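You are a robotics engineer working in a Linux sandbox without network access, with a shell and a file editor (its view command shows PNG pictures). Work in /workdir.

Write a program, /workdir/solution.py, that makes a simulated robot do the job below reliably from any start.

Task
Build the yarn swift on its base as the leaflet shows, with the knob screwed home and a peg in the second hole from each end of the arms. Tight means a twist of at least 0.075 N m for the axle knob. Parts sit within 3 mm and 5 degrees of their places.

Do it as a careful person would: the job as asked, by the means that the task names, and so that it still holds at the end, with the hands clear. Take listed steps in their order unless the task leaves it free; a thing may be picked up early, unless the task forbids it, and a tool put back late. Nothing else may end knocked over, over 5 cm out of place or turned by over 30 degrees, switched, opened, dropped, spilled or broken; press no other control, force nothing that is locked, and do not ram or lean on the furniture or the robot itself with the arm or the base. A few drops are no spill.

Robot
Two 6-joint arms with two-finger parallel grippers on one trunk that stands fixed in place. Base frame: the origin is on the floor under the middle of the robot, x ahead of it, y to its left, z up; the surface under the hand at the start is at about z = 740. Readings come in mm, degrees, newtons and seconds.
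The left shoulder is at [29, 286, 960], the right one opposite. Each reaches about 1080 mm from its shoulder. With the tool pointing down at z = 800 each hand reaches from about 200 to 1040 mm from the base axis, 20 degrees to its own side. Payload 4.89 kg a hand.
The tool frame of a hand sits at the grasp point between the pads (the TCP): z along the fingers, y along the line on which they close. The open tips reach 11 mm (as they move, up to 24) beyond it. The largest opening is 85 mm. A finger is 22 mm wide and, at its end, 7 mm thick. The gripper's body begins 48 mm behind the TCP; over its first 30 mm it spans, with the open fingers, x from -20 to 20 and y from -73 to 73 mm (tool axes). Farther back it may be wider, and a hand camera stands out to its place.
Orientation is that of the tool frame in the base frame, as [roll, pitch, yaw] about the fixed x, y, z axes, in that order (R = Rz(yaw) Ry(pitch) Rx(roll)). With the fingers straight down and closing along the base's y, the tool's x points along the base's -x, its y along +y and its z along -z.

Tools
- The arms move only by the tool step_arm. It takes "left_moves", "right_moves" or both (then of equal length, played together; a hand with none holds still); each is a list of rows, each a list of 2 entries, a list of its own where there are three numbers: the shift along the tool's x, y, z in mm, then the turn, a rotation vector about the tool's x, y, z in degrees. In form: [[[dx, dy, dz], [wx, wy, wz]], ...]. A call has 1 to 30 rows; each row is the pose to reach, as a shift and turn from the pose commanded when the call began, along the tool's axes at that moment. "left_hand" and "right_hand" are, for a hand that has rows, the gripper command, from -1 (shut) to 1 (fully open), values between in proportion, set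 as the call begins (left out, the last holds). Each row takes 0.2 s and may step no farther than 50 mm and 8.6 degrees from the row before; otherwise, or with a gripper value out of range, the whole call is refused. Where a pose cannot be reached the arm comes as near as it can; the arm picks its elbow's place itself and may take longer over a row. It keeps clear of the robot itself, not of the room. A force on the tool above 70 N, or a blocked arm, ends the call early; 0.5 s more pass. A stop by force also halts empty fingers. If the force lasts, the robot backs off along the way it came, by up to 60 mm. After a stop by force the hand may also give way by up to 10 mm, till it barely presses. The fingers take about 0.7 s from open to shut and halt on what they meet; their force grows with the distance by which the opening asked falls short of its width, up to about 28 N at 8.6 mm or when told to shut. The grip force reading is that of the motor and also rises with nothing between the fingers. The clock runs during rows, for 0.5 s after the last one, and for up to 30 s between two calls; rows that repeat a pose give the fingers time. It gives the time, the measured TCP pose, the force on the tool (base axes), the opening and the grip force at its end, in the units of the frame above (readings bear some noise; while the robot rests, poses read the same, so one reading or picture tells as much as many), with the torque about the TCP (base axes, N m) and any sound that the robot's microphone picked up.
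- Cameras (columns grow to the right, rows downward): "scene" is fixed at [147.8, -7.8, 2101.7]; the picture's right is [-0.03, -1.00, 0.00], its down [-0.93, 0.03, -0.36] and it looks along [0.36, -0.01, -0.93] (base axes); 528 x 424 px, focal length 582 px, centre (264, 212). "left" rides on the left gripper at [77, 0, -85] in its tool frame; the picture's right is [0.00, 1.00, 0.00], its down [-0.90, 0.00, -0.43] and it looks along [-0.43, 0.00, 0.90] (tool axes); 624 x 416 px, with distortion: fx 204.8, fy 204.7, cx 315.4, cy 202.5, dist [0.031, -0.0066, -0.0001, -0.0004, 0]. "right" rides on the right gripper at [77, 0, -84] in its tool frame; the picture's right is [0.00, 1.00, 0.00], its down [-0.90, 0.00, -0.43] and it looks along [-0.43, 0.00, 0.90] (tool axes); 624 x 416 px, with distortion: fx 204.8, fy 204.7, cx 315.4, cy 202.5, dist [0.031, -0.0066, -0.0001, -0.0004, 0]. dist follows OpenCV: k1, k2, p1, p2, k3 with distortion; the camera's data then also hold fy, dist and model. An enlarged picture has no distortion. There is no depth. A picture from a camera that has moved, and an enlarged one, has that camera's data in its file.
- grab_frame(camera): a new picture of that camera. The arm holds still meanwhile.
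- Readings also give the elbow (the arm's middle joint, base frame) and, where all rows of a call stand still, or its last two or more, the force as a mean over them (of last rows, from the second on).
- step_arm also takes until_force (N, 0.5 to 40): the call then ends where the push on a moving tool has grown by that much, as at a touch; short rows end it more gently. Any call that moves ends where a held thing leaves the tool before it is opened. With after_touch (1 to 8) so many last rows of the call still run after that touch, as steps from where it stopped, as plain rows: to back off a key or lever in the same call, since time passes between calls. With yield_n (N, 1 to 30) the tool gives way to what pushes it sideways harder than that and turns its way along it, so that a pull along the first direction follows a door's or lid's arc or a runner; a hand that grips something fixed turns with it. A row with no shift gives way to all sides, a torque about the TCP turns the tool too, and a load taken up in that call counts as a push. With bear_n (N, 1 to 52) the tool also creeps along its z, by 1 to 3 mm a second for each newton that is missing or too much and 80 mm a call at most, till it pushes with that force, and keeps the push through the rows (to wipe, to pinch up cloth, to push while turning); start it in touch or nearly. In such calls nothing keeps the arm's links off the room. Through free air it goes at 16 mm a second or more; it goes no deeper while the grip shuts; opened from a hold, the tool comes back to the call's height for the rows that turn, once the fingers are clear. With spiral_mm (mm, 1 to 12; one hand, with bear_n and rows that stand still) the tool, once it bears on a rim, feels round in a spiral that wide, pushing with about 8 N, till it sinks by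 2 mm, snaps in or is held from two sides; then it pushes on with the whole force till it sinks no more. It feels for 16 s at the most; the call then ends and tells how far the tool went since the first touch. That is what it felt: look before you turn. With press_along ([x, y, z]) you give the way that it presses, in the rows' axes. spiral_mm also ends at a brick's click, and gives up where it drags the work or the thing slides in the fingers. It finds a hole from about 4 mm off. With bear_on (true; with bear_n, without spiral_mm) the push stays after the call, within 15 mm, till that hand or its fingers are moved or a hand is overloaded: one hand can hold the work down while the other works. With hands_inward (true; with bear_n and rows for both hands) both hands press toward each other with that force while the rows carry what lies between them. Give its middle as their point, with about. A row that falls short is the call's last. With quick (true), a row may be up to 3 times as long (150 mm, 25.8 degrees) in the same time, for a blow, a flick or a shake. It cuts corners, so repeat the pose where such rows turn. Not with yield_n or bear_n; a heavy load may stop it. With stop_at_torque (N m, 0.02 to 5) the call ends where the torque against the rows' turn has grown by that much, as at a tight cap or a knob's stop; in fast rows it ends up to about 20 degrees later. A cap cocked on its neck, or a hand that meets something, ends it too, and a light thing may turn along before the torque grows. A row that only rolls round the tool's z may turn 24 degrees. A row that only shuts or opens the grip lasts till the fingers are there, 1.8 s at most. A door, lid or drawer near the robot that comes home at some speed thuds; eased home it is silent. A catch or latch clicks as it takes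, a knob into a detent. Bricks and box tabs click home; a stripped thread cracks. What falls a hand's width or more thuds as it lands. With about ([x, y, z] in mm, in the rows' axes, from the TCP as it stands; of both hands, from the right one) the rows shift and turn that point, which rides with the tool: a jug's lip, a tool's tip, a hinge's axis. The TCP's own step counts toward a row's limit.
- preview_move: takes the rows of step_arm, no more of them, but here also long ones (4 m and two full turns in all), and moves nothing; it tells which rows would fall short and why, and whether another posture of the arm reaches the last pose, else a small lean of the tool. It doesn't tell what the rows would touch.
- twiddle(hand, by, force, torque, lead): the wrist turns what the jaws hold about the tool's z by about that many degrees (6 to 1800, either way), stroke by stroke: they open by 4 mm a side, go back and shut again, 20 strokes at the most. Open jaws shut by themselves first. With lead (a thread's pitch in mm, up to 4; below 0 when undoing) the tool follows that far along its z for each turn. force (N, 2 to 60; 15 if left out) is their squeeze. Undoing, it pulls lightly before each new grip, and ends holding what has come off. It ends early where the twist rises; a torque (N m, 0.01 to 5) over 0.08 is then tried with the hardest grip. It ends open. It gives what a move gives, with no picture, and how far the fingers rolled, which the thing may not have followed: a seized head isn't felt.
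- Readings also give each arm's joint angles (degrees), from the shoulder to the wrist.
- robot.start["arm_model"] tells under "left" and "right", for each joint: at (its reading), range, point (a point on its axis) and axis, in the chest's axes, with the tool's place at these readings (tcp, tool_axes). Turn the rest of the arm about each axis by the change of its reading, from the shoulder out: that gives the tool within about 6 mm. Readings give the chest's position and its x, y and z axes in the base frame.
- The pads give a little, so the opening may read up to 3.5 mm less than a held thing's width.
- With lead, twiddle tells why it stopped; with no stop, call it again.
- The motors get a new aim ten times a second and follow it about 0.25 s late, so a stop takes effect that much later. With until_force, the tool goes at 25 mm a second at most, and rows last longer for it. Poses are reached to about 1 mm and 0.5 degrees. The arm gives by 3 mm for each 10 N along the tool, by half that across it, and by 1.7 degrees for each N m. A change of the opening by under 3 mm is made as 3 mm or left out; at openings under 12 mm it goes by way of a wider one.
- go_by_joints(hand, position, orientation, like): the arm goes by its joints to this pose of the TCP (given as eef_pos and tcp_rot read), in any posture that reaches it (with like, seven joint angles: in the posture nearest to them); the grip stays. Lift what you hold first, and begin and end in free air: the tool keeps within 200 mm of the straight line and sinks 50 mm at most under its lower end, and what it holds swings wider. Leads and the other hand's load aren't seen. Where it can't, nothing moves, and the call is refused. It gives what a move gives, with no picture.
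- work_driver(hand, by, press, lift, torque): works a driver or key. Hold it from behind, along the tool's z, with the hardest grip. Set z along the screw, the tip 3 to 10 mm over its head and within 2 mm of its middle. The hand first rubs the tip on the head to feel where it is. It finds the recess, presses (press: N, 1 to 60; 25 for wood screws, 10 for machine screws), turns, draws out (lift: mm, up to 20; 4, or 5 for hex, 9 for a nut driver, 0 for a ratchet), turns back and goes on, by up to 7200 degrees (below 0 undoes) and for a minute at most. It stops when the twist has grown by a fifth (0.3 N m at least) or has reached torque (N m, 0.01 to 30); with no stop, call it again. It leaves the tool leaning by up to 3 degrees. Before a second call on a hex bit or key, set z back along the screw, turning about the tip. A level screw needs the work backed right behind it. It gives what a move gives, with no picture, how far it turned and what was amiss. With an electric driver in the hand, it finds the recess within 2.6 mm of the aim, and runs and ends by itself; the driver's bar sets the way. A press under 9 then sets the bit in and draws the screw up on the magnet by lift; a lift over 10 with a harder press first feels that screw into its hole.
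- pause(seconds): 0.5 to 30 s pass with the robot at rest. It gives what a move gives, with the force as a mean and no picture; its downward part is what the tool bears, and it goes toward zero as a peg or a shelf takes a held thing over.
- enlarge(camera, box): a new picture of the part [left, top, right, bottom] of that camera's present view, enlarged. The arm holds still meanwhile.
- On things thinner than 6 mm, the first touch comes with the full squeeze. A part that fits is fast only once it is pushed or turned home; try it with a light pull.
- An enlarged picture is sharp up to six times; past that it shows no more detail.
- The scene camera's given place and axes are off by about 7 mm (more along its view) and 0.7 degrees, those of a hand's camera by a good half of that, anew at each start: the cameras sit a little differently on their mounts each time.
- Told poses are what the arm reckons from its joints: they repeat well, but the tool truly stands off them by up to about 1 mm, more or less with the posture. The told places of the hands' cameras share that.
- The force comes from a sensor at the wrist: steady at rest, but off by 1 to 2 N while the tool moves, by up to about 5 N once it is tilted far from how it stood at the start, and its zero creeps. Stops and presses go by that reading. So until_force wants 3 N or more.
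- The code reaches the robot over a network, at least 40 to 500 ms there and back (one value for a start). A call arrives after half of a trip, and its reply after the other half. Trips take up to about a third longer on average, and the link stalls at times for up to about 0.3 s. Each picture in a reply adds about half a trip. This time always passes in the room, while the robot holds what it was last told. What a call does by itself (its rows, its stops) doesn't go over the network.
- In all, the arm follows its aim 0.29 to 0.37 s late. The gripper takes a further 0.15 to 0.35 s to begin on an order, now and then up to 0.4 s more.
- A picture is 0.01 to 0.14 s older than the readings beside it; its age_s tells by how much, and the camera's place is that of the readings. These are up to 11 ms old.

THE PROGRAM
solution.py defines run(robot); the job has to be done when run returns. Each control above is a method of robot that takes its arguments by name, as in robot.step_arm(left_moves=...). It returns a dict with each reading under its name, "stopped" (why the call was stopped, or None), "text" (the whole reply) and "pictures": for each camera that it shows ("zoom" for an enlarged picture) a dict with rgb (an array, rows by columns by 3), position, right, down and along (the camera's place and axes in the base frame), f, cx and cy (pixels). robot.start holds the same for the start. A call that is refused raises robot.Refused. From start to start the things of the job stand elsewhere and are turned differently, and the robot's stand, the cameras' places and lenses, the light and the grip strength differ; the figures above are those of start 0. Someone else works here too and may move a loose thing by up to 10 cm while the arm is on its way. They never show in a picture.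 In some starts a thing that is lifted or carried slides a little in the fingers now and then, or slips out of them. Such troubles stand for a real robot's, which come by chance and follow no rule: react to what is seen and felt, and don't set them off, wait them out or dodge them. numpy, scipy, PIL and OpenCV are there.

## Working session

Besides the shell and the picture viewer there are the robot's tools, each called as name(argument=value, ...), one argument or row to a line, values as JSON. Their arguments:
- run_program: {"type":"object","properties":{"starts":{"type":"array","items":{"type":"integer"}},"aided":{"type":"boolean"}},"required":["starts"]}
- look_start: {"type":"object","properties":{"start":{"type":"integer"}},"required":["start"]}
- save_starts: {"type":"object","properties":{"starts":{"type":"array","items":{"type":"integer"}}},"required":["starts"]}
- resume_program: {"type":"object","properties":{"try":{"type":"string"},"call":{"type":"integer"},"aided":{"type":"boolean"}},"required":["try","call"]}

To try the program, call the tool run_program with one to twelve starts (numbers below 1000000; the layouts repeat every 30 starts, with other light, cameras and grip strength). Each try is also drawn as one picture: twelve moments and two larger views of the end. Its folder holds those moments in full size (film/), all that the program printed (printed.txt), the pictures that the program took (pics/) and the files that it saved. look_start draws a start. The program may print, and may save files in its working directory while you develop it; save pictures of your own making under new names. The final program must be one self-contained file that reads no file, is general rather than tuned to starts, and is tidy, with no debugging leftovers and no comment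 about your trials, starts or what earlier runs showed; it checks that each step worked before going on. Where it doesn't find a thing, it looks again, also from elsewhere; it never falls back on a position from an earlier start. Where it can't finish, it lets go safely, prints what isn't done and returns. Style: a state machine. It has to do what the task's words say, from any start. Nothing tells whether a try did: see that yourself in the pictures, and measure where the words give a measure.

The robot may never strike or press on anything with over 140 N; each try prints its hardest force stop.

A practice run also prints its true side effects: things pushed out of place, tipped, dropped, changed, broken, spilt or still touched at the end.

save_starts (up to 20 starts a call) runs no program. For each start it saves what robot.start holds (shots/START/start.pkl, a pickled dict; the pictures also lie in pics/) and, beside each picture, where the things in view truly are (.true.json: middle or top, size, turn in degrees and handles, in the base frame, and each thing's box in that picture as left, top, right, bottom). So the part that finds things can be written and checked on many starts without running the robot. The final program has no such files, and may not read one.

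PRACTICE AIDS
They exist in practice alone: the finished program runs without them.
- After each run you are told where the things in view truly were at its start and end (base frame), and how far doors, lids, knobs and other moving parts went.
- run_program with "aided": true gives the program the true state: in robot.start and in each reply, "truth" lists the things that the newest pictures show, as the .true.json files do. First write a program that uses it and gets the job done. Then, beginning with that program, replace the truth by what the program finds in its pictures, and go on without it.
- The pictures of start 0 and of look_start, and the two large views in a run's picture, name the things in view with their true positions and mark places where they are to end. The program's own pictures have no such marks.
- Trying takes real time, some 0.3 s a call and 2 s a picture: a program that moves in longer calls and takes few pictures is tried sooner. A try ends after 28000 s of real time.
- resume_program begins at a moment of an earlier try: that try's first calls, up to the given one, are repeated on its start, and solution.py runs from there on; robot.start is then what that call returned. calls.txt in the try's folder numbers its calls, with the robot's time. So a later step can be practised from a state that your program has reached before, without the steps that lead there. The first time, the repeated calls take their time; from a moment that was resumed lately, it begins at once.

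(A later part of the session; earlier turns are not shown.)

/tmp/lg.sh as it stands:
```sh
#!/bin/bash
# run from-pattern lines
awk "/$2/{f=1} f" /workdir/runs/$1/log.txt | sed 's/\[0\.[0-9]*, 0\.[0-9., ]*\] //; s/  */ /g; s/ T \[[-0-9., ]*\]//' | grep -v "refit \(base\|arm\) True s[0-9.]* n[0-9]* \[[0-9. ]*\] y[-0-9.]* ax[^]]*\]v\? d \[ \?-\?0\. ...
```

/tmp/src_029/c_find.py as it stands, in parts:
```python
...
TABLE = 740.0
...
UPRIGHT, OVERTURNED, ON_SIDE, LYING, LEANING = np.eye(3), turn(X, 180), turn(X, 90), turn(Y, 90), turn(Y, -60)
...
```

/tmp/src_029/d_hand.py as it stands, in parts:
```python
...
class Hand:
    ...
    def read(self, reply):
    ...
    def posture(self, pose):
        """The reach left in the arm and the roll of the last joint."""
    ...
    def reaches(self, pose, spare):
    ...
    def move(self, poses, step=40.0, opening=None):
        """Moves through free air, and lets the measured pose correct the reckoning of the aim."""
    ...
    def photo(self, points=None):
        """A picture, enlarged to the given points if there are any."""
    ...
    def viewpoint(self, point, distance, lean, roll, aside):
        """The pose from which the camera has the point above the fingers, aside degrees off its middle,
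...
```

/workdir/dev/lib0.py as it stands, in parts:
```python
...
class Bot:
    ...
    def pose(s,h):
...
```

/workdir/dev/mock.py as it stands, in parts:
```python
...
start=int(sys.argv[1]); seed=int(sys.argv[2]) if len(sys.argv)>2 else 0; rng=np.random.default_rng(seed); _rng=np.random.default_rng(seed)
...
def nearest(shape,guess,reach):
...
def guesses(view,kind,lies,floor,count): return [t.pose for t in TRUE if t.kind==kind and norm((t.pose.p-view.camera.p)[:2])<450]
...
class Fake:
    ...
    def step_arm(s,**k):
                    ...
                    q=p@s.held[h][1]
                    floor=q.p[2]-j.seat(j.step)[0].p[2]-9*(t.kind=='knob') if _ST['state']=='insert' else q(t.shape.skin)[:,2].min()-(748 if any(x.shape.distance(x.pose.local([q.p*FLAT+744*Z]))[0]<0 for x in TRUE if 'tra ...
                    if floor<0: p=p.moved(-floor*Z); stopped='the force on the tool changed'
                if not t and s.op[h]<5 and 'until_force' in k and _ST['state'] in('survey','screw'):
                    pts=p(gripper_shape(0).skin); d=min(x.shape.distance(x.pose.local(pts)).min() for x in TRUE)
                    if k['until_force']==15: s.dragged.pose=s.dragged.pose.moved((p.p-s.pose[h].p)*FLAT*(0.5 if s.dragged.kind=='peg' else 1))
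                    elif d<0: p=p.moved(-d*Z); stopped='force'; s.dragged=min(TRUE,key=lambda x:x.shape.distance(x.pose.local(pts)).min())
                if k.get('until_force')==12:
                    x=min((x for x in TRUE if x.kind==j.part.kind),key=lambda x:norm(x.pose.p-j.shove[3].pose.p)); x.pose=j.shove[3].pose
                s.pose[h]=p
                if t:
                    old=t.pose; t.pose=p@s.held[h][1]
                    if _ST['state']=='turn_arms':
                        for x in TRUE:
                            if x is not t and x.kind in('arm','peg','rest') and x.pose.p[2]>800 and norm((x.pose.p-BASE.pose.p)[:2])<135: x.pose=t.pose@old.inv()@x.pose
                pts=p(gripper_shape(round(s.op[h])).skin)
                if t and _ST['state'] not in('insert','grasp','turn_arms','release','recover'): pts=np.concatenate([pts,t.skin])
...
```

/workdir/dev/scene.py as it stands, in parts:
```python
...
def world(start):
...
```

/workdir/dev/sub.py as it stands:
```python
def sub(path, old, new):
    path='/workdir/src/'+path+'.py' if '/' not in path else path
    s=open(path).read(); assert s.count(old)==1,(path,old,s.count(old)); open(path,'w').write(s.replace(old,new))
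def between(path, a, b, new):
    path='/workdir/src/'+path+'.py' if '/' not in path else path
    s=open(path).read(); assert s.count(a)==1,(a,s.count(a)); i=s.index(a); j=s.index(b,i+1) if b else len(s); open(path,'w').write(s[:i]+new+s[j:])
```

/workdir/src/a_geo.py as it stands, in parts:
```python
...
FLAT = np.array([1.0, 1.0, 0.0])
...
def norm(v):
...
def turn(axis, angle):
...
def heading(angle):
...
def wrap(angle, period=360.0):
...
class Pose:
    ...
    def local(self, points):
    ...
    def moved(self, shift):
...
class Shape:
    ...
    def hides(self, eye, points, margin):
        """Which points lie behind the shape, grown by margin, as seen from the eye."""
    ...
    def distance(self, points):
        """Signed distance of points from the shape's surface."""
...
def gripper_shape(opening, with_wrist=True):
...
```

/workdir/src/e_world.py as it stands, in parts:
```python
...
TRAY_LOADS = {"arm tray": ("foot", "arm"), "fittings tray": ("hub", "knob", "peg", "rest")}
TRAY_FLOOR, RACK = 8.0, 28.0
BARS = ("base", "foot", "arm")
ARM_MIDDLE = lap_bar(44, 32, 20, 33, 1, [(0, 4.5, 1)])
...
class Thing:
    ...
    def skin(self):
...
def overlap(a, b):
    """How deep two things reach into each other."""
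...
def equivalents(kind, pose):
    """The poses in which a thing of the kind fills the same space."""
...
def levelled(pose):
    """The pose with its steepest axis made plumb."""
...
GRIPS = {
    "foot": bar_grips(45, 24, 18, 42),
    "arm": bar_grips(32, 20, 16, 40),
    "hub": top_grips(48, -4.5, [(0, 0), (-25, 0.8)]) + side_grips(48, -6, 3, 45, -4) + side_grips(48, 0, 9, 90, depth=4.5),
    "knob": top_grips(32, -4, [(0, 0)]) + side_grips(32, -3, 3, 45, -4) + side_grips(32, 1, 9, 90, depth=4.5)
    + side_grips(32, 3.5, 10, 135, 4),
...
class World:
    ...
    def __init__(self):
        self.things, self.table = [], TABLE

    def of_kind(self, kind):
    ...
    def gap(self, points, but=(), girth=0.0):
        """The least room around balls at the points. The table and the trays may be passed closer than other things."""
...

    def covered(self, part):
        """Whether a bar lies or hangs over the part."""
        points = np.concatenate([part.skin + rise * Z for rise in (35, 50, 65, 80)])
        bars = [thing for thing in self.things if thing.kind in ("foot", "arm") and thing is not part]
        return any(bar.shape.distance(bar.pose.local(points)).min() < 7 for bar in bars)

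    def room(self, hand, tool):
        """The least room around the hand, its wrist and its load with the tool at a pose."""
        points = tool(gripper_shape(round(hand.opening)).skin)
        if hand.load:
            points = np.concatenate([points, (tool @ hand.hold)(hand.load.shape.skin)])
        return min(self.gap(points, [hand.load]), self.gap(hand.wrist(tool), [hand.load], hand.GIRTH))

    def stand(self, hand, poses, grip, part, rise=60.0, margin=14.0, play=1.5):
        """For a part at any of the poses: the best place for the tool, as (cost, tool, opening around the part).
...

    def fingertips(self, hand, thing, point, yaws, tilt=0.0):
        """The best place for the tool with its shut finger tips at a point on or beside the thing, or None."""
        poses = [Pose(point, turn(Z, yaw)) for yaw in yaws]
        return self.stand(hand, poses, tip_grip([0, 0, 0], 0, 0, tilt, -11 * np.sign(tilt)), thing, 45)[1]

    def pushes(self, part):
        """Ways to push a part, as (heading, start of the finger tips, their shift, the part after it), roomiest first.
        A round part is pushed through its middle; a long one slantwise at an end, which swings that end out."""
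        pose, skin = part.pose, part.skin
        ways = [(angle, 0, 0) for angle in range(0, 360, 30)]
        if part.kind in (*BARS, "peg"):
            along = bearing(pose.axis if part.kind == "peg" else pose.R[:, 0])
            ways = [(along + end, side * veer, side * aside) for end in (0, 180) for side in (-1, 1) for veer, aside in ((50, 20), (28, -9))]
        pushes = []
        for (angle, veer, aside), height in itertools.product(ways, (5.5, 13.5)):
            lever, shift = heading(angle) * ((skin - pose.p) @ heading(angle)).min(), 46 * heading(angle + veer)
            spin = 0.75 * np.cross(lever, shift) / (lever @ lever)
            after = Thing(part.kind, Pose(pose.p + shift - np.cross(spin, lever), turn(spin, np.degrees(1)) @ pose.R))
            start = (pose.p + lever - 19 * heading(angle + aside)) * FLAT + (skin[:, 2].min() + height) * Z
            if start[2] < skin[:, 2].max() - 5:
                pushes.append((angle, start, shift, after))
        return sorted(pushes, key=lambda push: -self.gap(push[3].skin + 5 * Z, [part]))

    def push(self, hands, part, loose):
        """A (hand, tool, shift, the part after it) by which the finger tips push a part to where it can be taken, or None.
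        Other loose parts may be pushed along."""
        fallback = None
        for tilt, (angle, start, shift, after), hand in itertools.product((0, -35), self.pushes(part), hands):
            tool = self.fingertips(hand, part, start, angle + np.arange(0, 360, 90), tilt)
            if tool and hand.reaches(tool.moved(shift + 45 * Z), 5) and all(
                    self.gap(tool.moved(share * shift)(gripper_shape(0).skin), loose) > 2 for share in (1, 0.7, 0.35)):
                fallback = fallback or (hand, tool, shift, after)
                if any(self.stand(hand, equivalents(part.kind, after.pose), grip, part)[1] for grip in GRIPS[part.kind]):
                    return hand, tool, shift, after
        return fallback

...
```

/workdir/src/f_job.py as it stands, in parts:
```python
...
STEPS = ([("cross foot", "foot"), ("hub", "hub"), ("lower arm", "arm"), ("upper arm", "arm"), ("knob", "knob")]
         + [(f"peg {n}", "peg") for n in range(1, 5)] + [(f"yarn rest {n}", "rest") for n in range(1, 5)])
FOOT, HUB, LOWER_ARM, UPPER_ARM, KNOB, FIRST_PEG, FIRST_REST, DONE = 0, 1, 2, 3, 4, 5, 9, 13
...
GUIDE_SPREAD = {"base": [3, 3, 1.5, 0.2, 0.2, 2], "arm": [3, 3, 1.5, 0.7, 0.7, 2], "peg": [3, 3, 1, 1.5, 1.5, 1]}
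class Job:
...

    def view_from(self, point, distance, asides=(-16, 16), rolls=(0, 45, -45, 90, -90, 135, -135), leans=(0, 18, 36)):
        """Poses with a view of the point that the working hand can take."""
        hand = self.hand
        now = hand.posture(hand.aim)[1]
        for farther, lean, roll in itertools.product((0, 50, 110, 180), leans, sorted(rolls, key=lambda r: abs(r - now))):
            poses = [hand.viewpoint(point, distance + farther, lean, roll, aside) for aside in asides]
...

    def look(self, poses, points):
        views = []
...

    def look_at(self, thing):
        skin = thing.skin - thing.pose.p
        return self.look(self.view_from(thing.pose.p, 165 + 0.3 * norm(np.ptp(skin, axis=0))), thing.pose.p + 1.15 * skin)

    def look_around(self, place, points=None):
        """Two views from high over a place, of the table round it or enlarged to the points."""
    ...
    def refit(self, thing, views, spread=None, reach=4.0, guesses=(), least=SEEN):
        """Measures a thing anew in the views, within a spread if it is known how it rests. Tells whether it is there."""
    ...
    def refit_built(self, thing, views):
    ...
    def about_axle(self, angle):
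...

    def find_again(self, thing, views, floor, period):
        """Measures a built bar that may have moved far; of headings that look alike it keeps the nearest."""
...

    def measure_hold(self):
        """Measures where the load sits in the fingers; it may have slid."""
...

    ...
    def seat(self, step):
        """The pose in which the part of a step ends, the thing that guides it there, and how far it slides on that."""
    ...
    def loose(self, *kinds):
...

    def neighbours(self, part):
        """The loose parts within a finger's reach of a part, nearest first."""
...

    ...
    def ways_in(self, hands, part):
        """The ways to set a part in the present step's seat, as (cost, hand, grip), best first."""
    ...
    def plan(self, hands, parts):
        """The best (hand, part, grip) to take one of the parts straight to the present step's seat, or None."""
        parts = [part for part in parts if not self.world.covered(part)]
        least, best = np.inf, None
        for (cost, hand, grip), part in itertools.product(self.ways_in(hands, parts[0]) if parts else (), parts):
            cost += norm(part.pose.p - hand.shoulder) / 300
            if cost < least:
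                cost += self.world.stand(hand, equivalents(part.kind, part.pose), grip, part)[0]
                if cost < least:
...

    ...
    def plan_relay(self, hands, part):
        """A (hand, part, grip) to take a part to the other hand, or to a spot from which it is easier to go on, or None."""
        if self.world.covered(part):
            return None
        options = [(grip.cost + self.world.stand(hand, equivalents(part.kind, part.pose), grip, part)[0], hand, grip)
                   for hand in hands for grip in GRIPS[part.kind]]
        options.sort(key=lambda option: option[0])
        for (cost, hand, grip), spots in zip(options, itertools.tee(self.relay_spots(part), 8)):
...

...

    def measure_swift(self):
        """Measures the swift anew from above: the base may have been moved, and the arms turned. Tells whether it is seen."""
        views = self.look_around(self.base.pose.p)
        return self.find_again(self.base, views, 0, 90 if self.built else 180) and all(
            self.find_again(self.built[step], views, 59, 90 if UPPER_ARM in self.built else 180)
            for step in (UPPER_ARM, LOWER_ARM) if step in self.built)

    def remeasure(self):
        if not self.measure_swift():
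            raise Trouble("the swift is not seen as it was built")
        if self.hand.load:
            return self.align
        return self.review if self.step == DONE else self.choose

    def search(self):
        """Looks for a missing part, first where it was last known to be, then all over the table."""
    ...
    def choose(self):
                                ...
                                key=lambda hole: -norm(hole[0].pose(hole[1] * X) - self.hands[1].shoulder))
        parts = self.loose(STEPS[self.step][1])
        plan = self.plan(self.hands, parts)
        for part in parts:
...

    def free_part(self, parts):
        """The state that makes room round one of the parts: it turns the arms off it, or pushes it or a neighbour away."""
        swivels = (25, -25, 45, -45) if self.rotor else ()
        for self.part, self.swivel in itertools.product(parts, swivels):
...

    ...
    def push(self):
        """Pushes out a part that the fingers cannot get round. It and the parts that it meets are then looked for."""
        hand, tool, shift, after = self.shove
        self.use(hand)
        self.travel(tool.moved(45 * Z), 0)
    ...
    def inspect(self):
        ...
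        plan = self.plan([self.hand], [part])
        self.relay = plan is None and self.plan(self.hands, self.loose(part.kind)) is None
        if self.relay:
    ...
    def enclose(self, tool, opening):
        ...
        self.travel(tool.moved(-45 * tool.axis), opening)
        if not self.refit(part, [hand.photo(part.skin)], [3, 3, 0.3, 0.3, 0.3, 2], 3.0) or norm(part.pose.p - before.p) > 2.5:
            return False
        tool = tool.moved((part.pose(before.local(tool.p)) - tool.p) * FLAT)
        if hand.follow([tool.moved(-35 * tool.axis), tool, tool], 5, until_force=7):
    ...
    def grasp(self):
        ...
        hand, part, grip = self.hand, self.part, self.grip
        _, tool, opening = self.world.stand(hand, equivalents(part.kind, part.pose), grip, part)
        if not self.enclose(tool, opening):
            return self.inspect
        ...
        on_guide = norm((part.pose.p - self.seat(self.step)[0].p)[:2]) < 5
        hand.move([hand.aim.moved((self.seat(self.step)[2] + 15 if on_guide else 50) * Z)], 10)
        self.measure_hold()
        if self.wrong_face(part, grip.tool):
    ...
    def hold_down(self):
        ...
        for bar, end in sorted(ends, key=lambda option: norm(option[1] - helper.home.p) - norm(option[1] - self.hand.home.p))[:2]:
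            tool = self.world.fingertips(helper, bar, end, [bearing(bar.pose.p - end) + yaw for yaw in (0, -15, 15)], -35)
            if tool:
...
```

View /tmp/a.png

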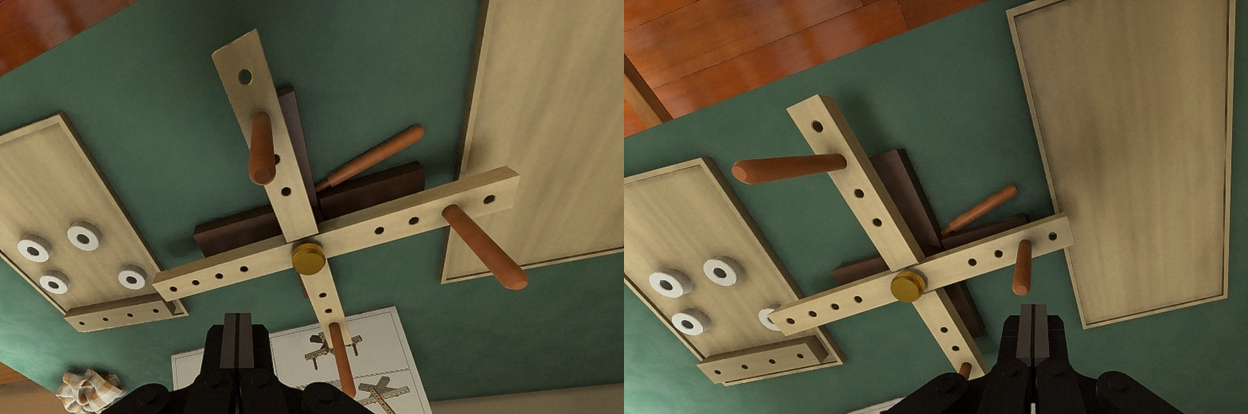

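```bash
cd /workdir; cat > /tmp/e6.py <<'EOF'
exec(open('dev/sub.py').read())
between('e_world','    def covered(self, part):','    def room(self','''    def bars(self, but):
        return [thing for thing in self.things if thing.kind in BARS and thing is not but]

    def in_sight(self, part, eye):
        """The share of a part that no bar hides from the eye."""
        points = part.skin[::1 + len(part.skin) // 150]
        hidden = [bar.shape.hides(bar.pose.local(eye), bar.pose.local(points), -1.0) for bar in self.bars(part)]
        return 1 - float(np.any(hidden, axis=0).mean())

    def way_out(self, hand, tool, grip, part):
        """The least level shift by which the hand draws a part clear of the bars that hang over it, or None."""
        bars = [bar for bar in self.bars(part) if bar.kind != "base"]
        above = np.concatenate([part.skin + rise * Z for rise in (35, 50, 65, 80)])
        moving = np.concatenate([part.skin, tool(gripper_shape(round(grip.width)).skin)]) + DRAW_HEIGHT * Z
        for shift in [0 * X] + [far * heading(angle) for far in (30, 60, 90) for angle in range(0, 360, 20)]:
            if all(bar.shape.distance(bar.pose.local(above + shift)).min() > 7 for bar in bars):
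                if not shift.any() or hand.reaches(tool.moved(shift + 60 * Z), 5) and all(
                        self.gap(moving + share * shift, [part]) > 1.5 for share in np.linspace(1, 0.15, 6)):
                    return shift
        return None

''')
sub('e_world','''    def fingertips(self''','''    def pick(self, hand, grip, part):
        """The best way to take a part where it lies, as (cost, tool, opening around the part, way out)."""
        cost, tool, opening = self.stand(hand, equivalents(part.kind, part.pose), grip, part)
        shift = tool and self.way_out(hand, tool, grip, part)
        return (np.inf, None, None, None) if shift is None else (cost + norm(shift) / 40, tool, opening, shift)

    def fingertips(self''')
sub('e_world','TRAY_FLOOR, RACK = 8.0, 28.0\n','TRAY_FLOOR, RACK, DRAW_HEIGHT = 8.0, 28.0, 14.0\n')
sub('e_world','''        self.things, self.table = [], TABLE
''','''        self.things, self.table, self.pushed_from = [], TABLE, []
''')
sub('e_world','''            if start[2] < skin[:, 2].max() - 5:
''','''            repeated = any(norm((start - earlier)[:2]) < 4 for earlier in self.pushed_from)
            if start[2] < skin[:, 2].max() - 5 and not repeated and all(overlap(after, bar) < 5 for bar in self.bars(part)):
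''')
sub('e_world','''        """A (hand, tool, shift, the part after it) by which the finger tips push a part to where it can be taken, or None.
        Other loose parts may be pushed along."""''','''        """A (hand, tool, start, shift, the part after it) by which the finger tips push a part to where it can be taken,
        or None. Other loose parts may be pushed along."""''')
sub('e_world','fallback or (hand, tool, shift, after)','fallback or (hand, tool, start, shift, after)')
sub('e_world','return hand, tool, shift, after','return hand, tool, start, shift, after')
sub('e_world','''A round part is pushed through its middle; a long one slantwise at an end, which swings that end out."""''','''A round part is pushed through its middle; a long one slantwise at an end, which swings that end out.
        No push is tried twice, and none drives the part against a bar."""''')
sub('f_job','''        hand, tool, shift, after = self.shove
''','''        hand, tool, start, shift, after = self.shove
        self.world.pushed_from.append(start)
''')
sub('f_job','''        parts = [part for part in parts if not self.world.covered(part)]
        least, best = np.inf, None
        for (cost, hand, grip), part in itertools.product(self.ways_in(hands, parts[0]) if parts else (), parts):
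''','''        least, best = np.inf, None
        for (cost, hand, grip), part in itertools.product(self.ways_in(hands, parts[0]), parts):
''')
sub('f_job','cost += self.world.stand(hand, equivalents(part.kind, part.pose), grip, part)[0]','cost += self.world.pick(hand, grip, part)[0]')
sub('f_job','''        if self.world.covered(part):
            return None
        options = [(grip.cost + self.world.stand(hand, equivalents(part.kind, part.pose), grip, part)[0], hand, grip)
                   for hand in hands for grip in GRIPS[part.kind]]
''','''        options = [(grip.cost + self.world.pick(hand, grip, part)[0], hand, grip) for hand in hands for grip in GRIPS[part.kind]]
''')
sub('f_job','''        _, tool, opening = self.world.stand(hand, equivalents(part.kind, part.pose), grip, part)
        if not self.enclose''','''        _, tool, opening, way_out = self.world.pick(hand, grip, part)
        if not self.enclose''')
sub('f_job','''        hand.move([hand.aim.moved((self.seat(self.step)[2] + 15 if on_guide else 50) * Z)], 10)
''','''        if way_out.any():
            hand.move([hand.aim.moved(DRAW_HEIGHT * Z + share * way_out) for share in (0, 0, 1)], 6)
        hand.move([hand.aim.moved((self.seat(self.step)[2] + 15 if on_guide else 50) * Z)], 10)
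''')
sub('f_job','''        if not self.refit(part, [hand.photo(part.skin)], [3, 3, 0.3, 0.3, 0.3, 2], 3.0) or norm(part.pose.p - before.p) > 2.5:
            return False
''','''        if self.world.in_sight(part, hand.pose(hand.eye.p)) > 0.3:
            if not self.refit(part, [hand.photo(part.skin)], [3, 3, 0.3, 0.3, 0.3, 2], 3.0) or norm(part.pose.p - before.p) > 2.5:
                return False
''')
between('f_job','    def view_from(self','    def look(self','''    def view_from(self, point, distance, asides=(-16, 16), rolls=(0, 45, -45, 90, -90, 135, -135), leans=(0, 18, 36), subject=None):
        """Poses with a view of the point that the working hand can take; of a subject, the bars hide as little as may be."""
        hand = self.hand
        now = hand.posture(hand.aim)[1]
        most, best = -1.0, []
        for farther, lean, roll in itertools.product((0, 50, 110, 180), leans, sorted(rolls, key=lambda r: abs(r - now))):
            poses = [hand.viewpoint(point, distance + farther, lean, roll, aside) for aside in asides]
            if most < 0.7 and all(hand.reaches(pose, 12) and self.world.room(hand, pose) > 20 for pose in poses):
                share = np.mean([self.world.in_sight(subject, pose(hand.eye.p)) if subject else 1 for pose in poses])
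                if share > most + 0.05:
                    most, best = share, poses
        return sorted(best, key=lambda pose: norm(pose.p - hand.aim.p))

''')
sub('f_job','''        return self.look(self.view_from(thing.pose.p, 165 + 0.3 * norm(np.ptp(skin, axis=0))), thing.pose.p + 1.15 * skin)''',
'''        poses = self.view_from(thing.pose.p, 165 + 0.3 * norm(np.ptp(skin, axis=0)), subject=thing)
        return self.look(poses, thing.pose.p + 1.15 * skin)''')
between('f_job','    def find_again(self','    def measure_hold(self','''    def find_again(self, thing, views, period, within):
        """Measures a built bar that may have turned, and moved within so far; of headings that look alike it keeps the nearest."""
        found = [Pose(guess.p if norm(guess.p - thing.pose.p) < within else thing.pose.p,
                      turn(Z, wrap(guess.yaw - thing.pose.yaw, period)) @ levelled(thing.pose).R)
                 for guess in guesses(views[0], thing.kind, [(UPRIGHT, 180)], thing.skin[:, 2].min(), 3)]
        found += [self.about_axle(angle) @ levelled(thing.pose) for angle in (0, -6, 6, -12, 12, -18, 18)]
        spread = np.array(GUIDE_SPREAD[thing.kind]) * [2, 2, 1, 1, 1, 1]
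        return self.refit(thing, views, spread, 6, found) and self.refit_built(thing, views)

''')
between('f_job','    def measure_swift(self','    def remeasure(self','''    def measure_swift(self):
        """Measures the swift anew from above: it may have been moved, and the arms turned. Tells whether it is seen.
        Once there are arms, the top one tells where the axle is, since they may hide the base."""
        views = self.look_around(self.base.pose.p)
        arms = [self.built[step] for step in (UPPER_ARM, LOWER_ARM) if step in self.built]
        if not arms:
            return self.find_again(self.base, views, 90 if self.built else 180, np.inf)
        if self.find_again(arms[0], views, 180 / len(arms), 120):
            shift = (arms[0].pose.p - self.base.pose.p) * FLAT
            for thing in {self.base, *self.built.values()} - {arms[0]}:
                thing.pose = thing.pose.moved(shift * (norm(shift) > 3))
        self.find_again(self.base, views, 90, 0)
        return all(self.find_again(arm, views, 180 / len(arms), 0) for arm in arms)

''')
sub('f_job','''    def neighbours(self, part):''','''    def candidates(self):
        """The loose parts that fit the present step; one that has fallen in among the swift goes first."""
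        parts = self.loose(STEPS[self.step][1])
        return [part for part in parts if np.linalg.norm((part.skin - self.base.pose.p) * FLAT, axis=1).min() < 150] or parts

    def neighbours(self, part):''')
sub('f_job','''        parts = self.loose(STEPS[self.step][1])
        plan = self.plan''','''        parts = self.candidates()
        plan = self.plan''')
sub('f_job','self.plan(self.hands, self.loose(part.kind)) is None','self.plan(self.hands, self.candidates()) is None')
sub('f_job','for yaw in (0, -15, 15)], -35)','for yaw in (0, -15, 15, -35, 35)], -35)')
sub('f_job','swivels = (25, -25, 45, -45) if self.rotor else ()','swivels = (15, -15, 30, -30, 45, -45) if self.rotor else ()')
EOF
python /tmp/e6.py; sed -i 's/j.shove\[3\]/j.shove[4]/g' dev/mock.py; grep -n "covered" src/*.py; /tmp/lg.sh 029_start184 "== last look" 40
```

```text
[673 1516s] == last look choose right pic 231
[673 1516s] == last look remeasure right pic 231
[677 1524s] refit base True s0.43 n182 [702.53 99.1 753.04] y89.3 ax[-0. -0.] d [-0.29 -2.81 0.05] T[-0.5 -0.9 1. ] y-91.0 t0
[677 1524s] refit base False s0.41 n175 [702.55 99.27 753.06] y89.2 ax[-0. -0.] d [0.02 0.17 0.02] T[-0.5 -0.7 1.1] y-91.0 t0
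[677 1524s] PRINT last look: the swift is not seen as it was built
[677 1524s] == last look recover right pic 233
[678 1528s] == last look remeasure right pic 233
[682 1532s] refit arm True s0.54 n681 [701.5 100.92 811.03] y-90.0 ax[-0.1 -0.2]v d [-0.74 1.26 2.38] T[-0.5 -0.1 2. ] y0.0 t0
[682 1532s] refit arm True s0.59 n704 [701.94 100.03 809.74] y-179.6 ax[0.2 0.4] d [-0.17 1.1 1.09] T[-0.1 0. 0.7] y-90.0 t180
[682 1532s] == last look review right pic 235
[682 1532s] == last look turn_arms right pic 235
[684 1542s] refit arm True s0.56 n129 [702.16 99.91 810.16] y-179.7 ax[-0. 0.4] d [ 0.14 -0.04 0.07] T[ 0.2 -0.1 1.2] y-90.0 t180
[685 1545s] . step_arm {'until_force': 7} [774.9, 100.0, 829.2] F [0.2, -0.3, -0.5] T op 50.4 
[688 1553s] . step_arm {'until_force': 8} [752.9, 48.1, 829.5] F [1.4, -0.5, -1.1] op 31.9 
[691 1558s] == last look remeasure right pic 236
[695 1565s] refit arm True s0.56 n672 [701.92 100.34 811. ] y-134.3 ax[0.2 0.2]v d [-0.77 -1.04 0.52] T[-0.1 0.3 2. ] y-46.0 t0
[695 1565s] refit arm True s0.58 n804 [702.12 99.93 809.9 ] y134.1 ax[0. 0.] d [-0.16 -0.11 0.33] T[ 0.1 -0.1 0.9] y-46.0 t0
[695 1565s] == last look review right pic 238
[699 1573s] refit knob True s0.55 n218 [702.47 99.87 830.7 ] y89.3 ax[-0. -0.] d [-0.23 0.34 1.64] T[-0.5 -0.1 0.7] y-40.0 t0
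[699 1573s] refit peg True s0.71 n162 [793.53 7.18 858.14] y-34.5 ax[-0. -0.1] d [ 0.89 -0.69 1.08] T[0.5 0.2 0.1] y-102.0 t0
[699 1573s] refit peg False s0.72 n17 [794.84 194.07 857.16] y-37.0 ax[-0. -0.] d [0.81 4.86 0.1 ] T[ 1.8 1.1 -0.8] y-101.0 t0
[703 1582s] refit peg True s0.82 n116 [792.75 192.55 858.77] y-36.9 ax[ 0. -0.] d [-1.27 3.34 1.71] T[-0.2 -0.4 0.8] y-101.0 t0
[703 1582s] refit peg True s0.62 n166 [611.63 7.05 858.28] y-43.5 ax[0. 0.1] d [0.92 2.4 1.22] T[ 0.6 -1. 0.3] y-123.0 t0
[703 1582s] refit peg True s0.60 n180 [611.72 194. 858.24] y-44.4 ax[0. 0.] d [3.32 4.04 0.52] T[-0.3 0. 0.2] y145.0 t0
[703 1582s] refit rest True s0.53 n304 [792.96 7.84 827.36] y-38.0 ax[-0. -0.] d [2.65 1.74 2.3 ] T[-0. -0.2 1.4] y-30.0 t0
[703 1582s] refit rest False s0.26 n73 [796.81 183.48 824.93] y-37.3 ax[-1. -4.] d [ 1.25 -3.8 -0.13] T[ 4.8 -9.5 -1.1] y79.0 t0
[708 1594s] refit rest True s0.69 n264 [792.04 192.58 827.31] y-38.9 ax[0. 0.] d [-3.52 5.31 2.25] T[ 0. -0.4 1.3] y79.0 t0
[708 1594s] PRINT yarn rest 2: the part is no longer in its place
[708 1594s] == yarn rest 2 recover right pic 244
[712 1602s] == yarn rest 2 remeasure right pic 244
[716 1610s] refit base True s0.69 n232 [702.45 99.75 752.04] y89.2 ax[-0. -0.] d [-0.21 -0.05 0.11] T[-0.5 -0.3 0. ] y-91.0 t0
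[716 1610s] refit arm True s0.58 n663 [701.58 100. 810.39] y-134.4 ax[0. 0.2]v d [-0.17 -0.34 -0.8 ] T[-0.4 -0. 1.4] y-46.0 t0
[716 1610s] == yarn rest 2 choose right pic 246
[717 1623s] == yarn rest 2 inspect left pic 246
[721 1629s] refit rest True s0.74 n288 [792.35 194.6 826.59] y-35.0 ax[-0. 0.] d [ 0.31 2.01 -0.72] T[0.3 1.6 0.6] y79.0 t0
[721 1629s] plan left rest [792.35 194.6 826.59] y-35.0 ax[-0. 0.] grip 2
[721 1629s] == yarn rest 2 grasp left pic 248
[723 1637s] refit rest True s0.76 n134 [792.77 194.81 826.42] y-35.0 ax[-0. 0.] d [ 0.42 0.22 -0.17] T[0.8 1.8 0.4] y79.0 t0
[724 1640s] . step_arm {'until_force': 7} [798.8, 203.7, 846.3] F [-1.1, -0.6, -0.1] op 56.4 
[728 1646s] hold s0.64/0.65 [-4.24 1.35 23.45] d [0.89 1.35 1.21] [-0.02 0.11 -0.01] alt [1.54 1.49 0.07] [-0.21 -3.35 -0.19] T[0.6 1.9 0.3] y79.0 t0
```

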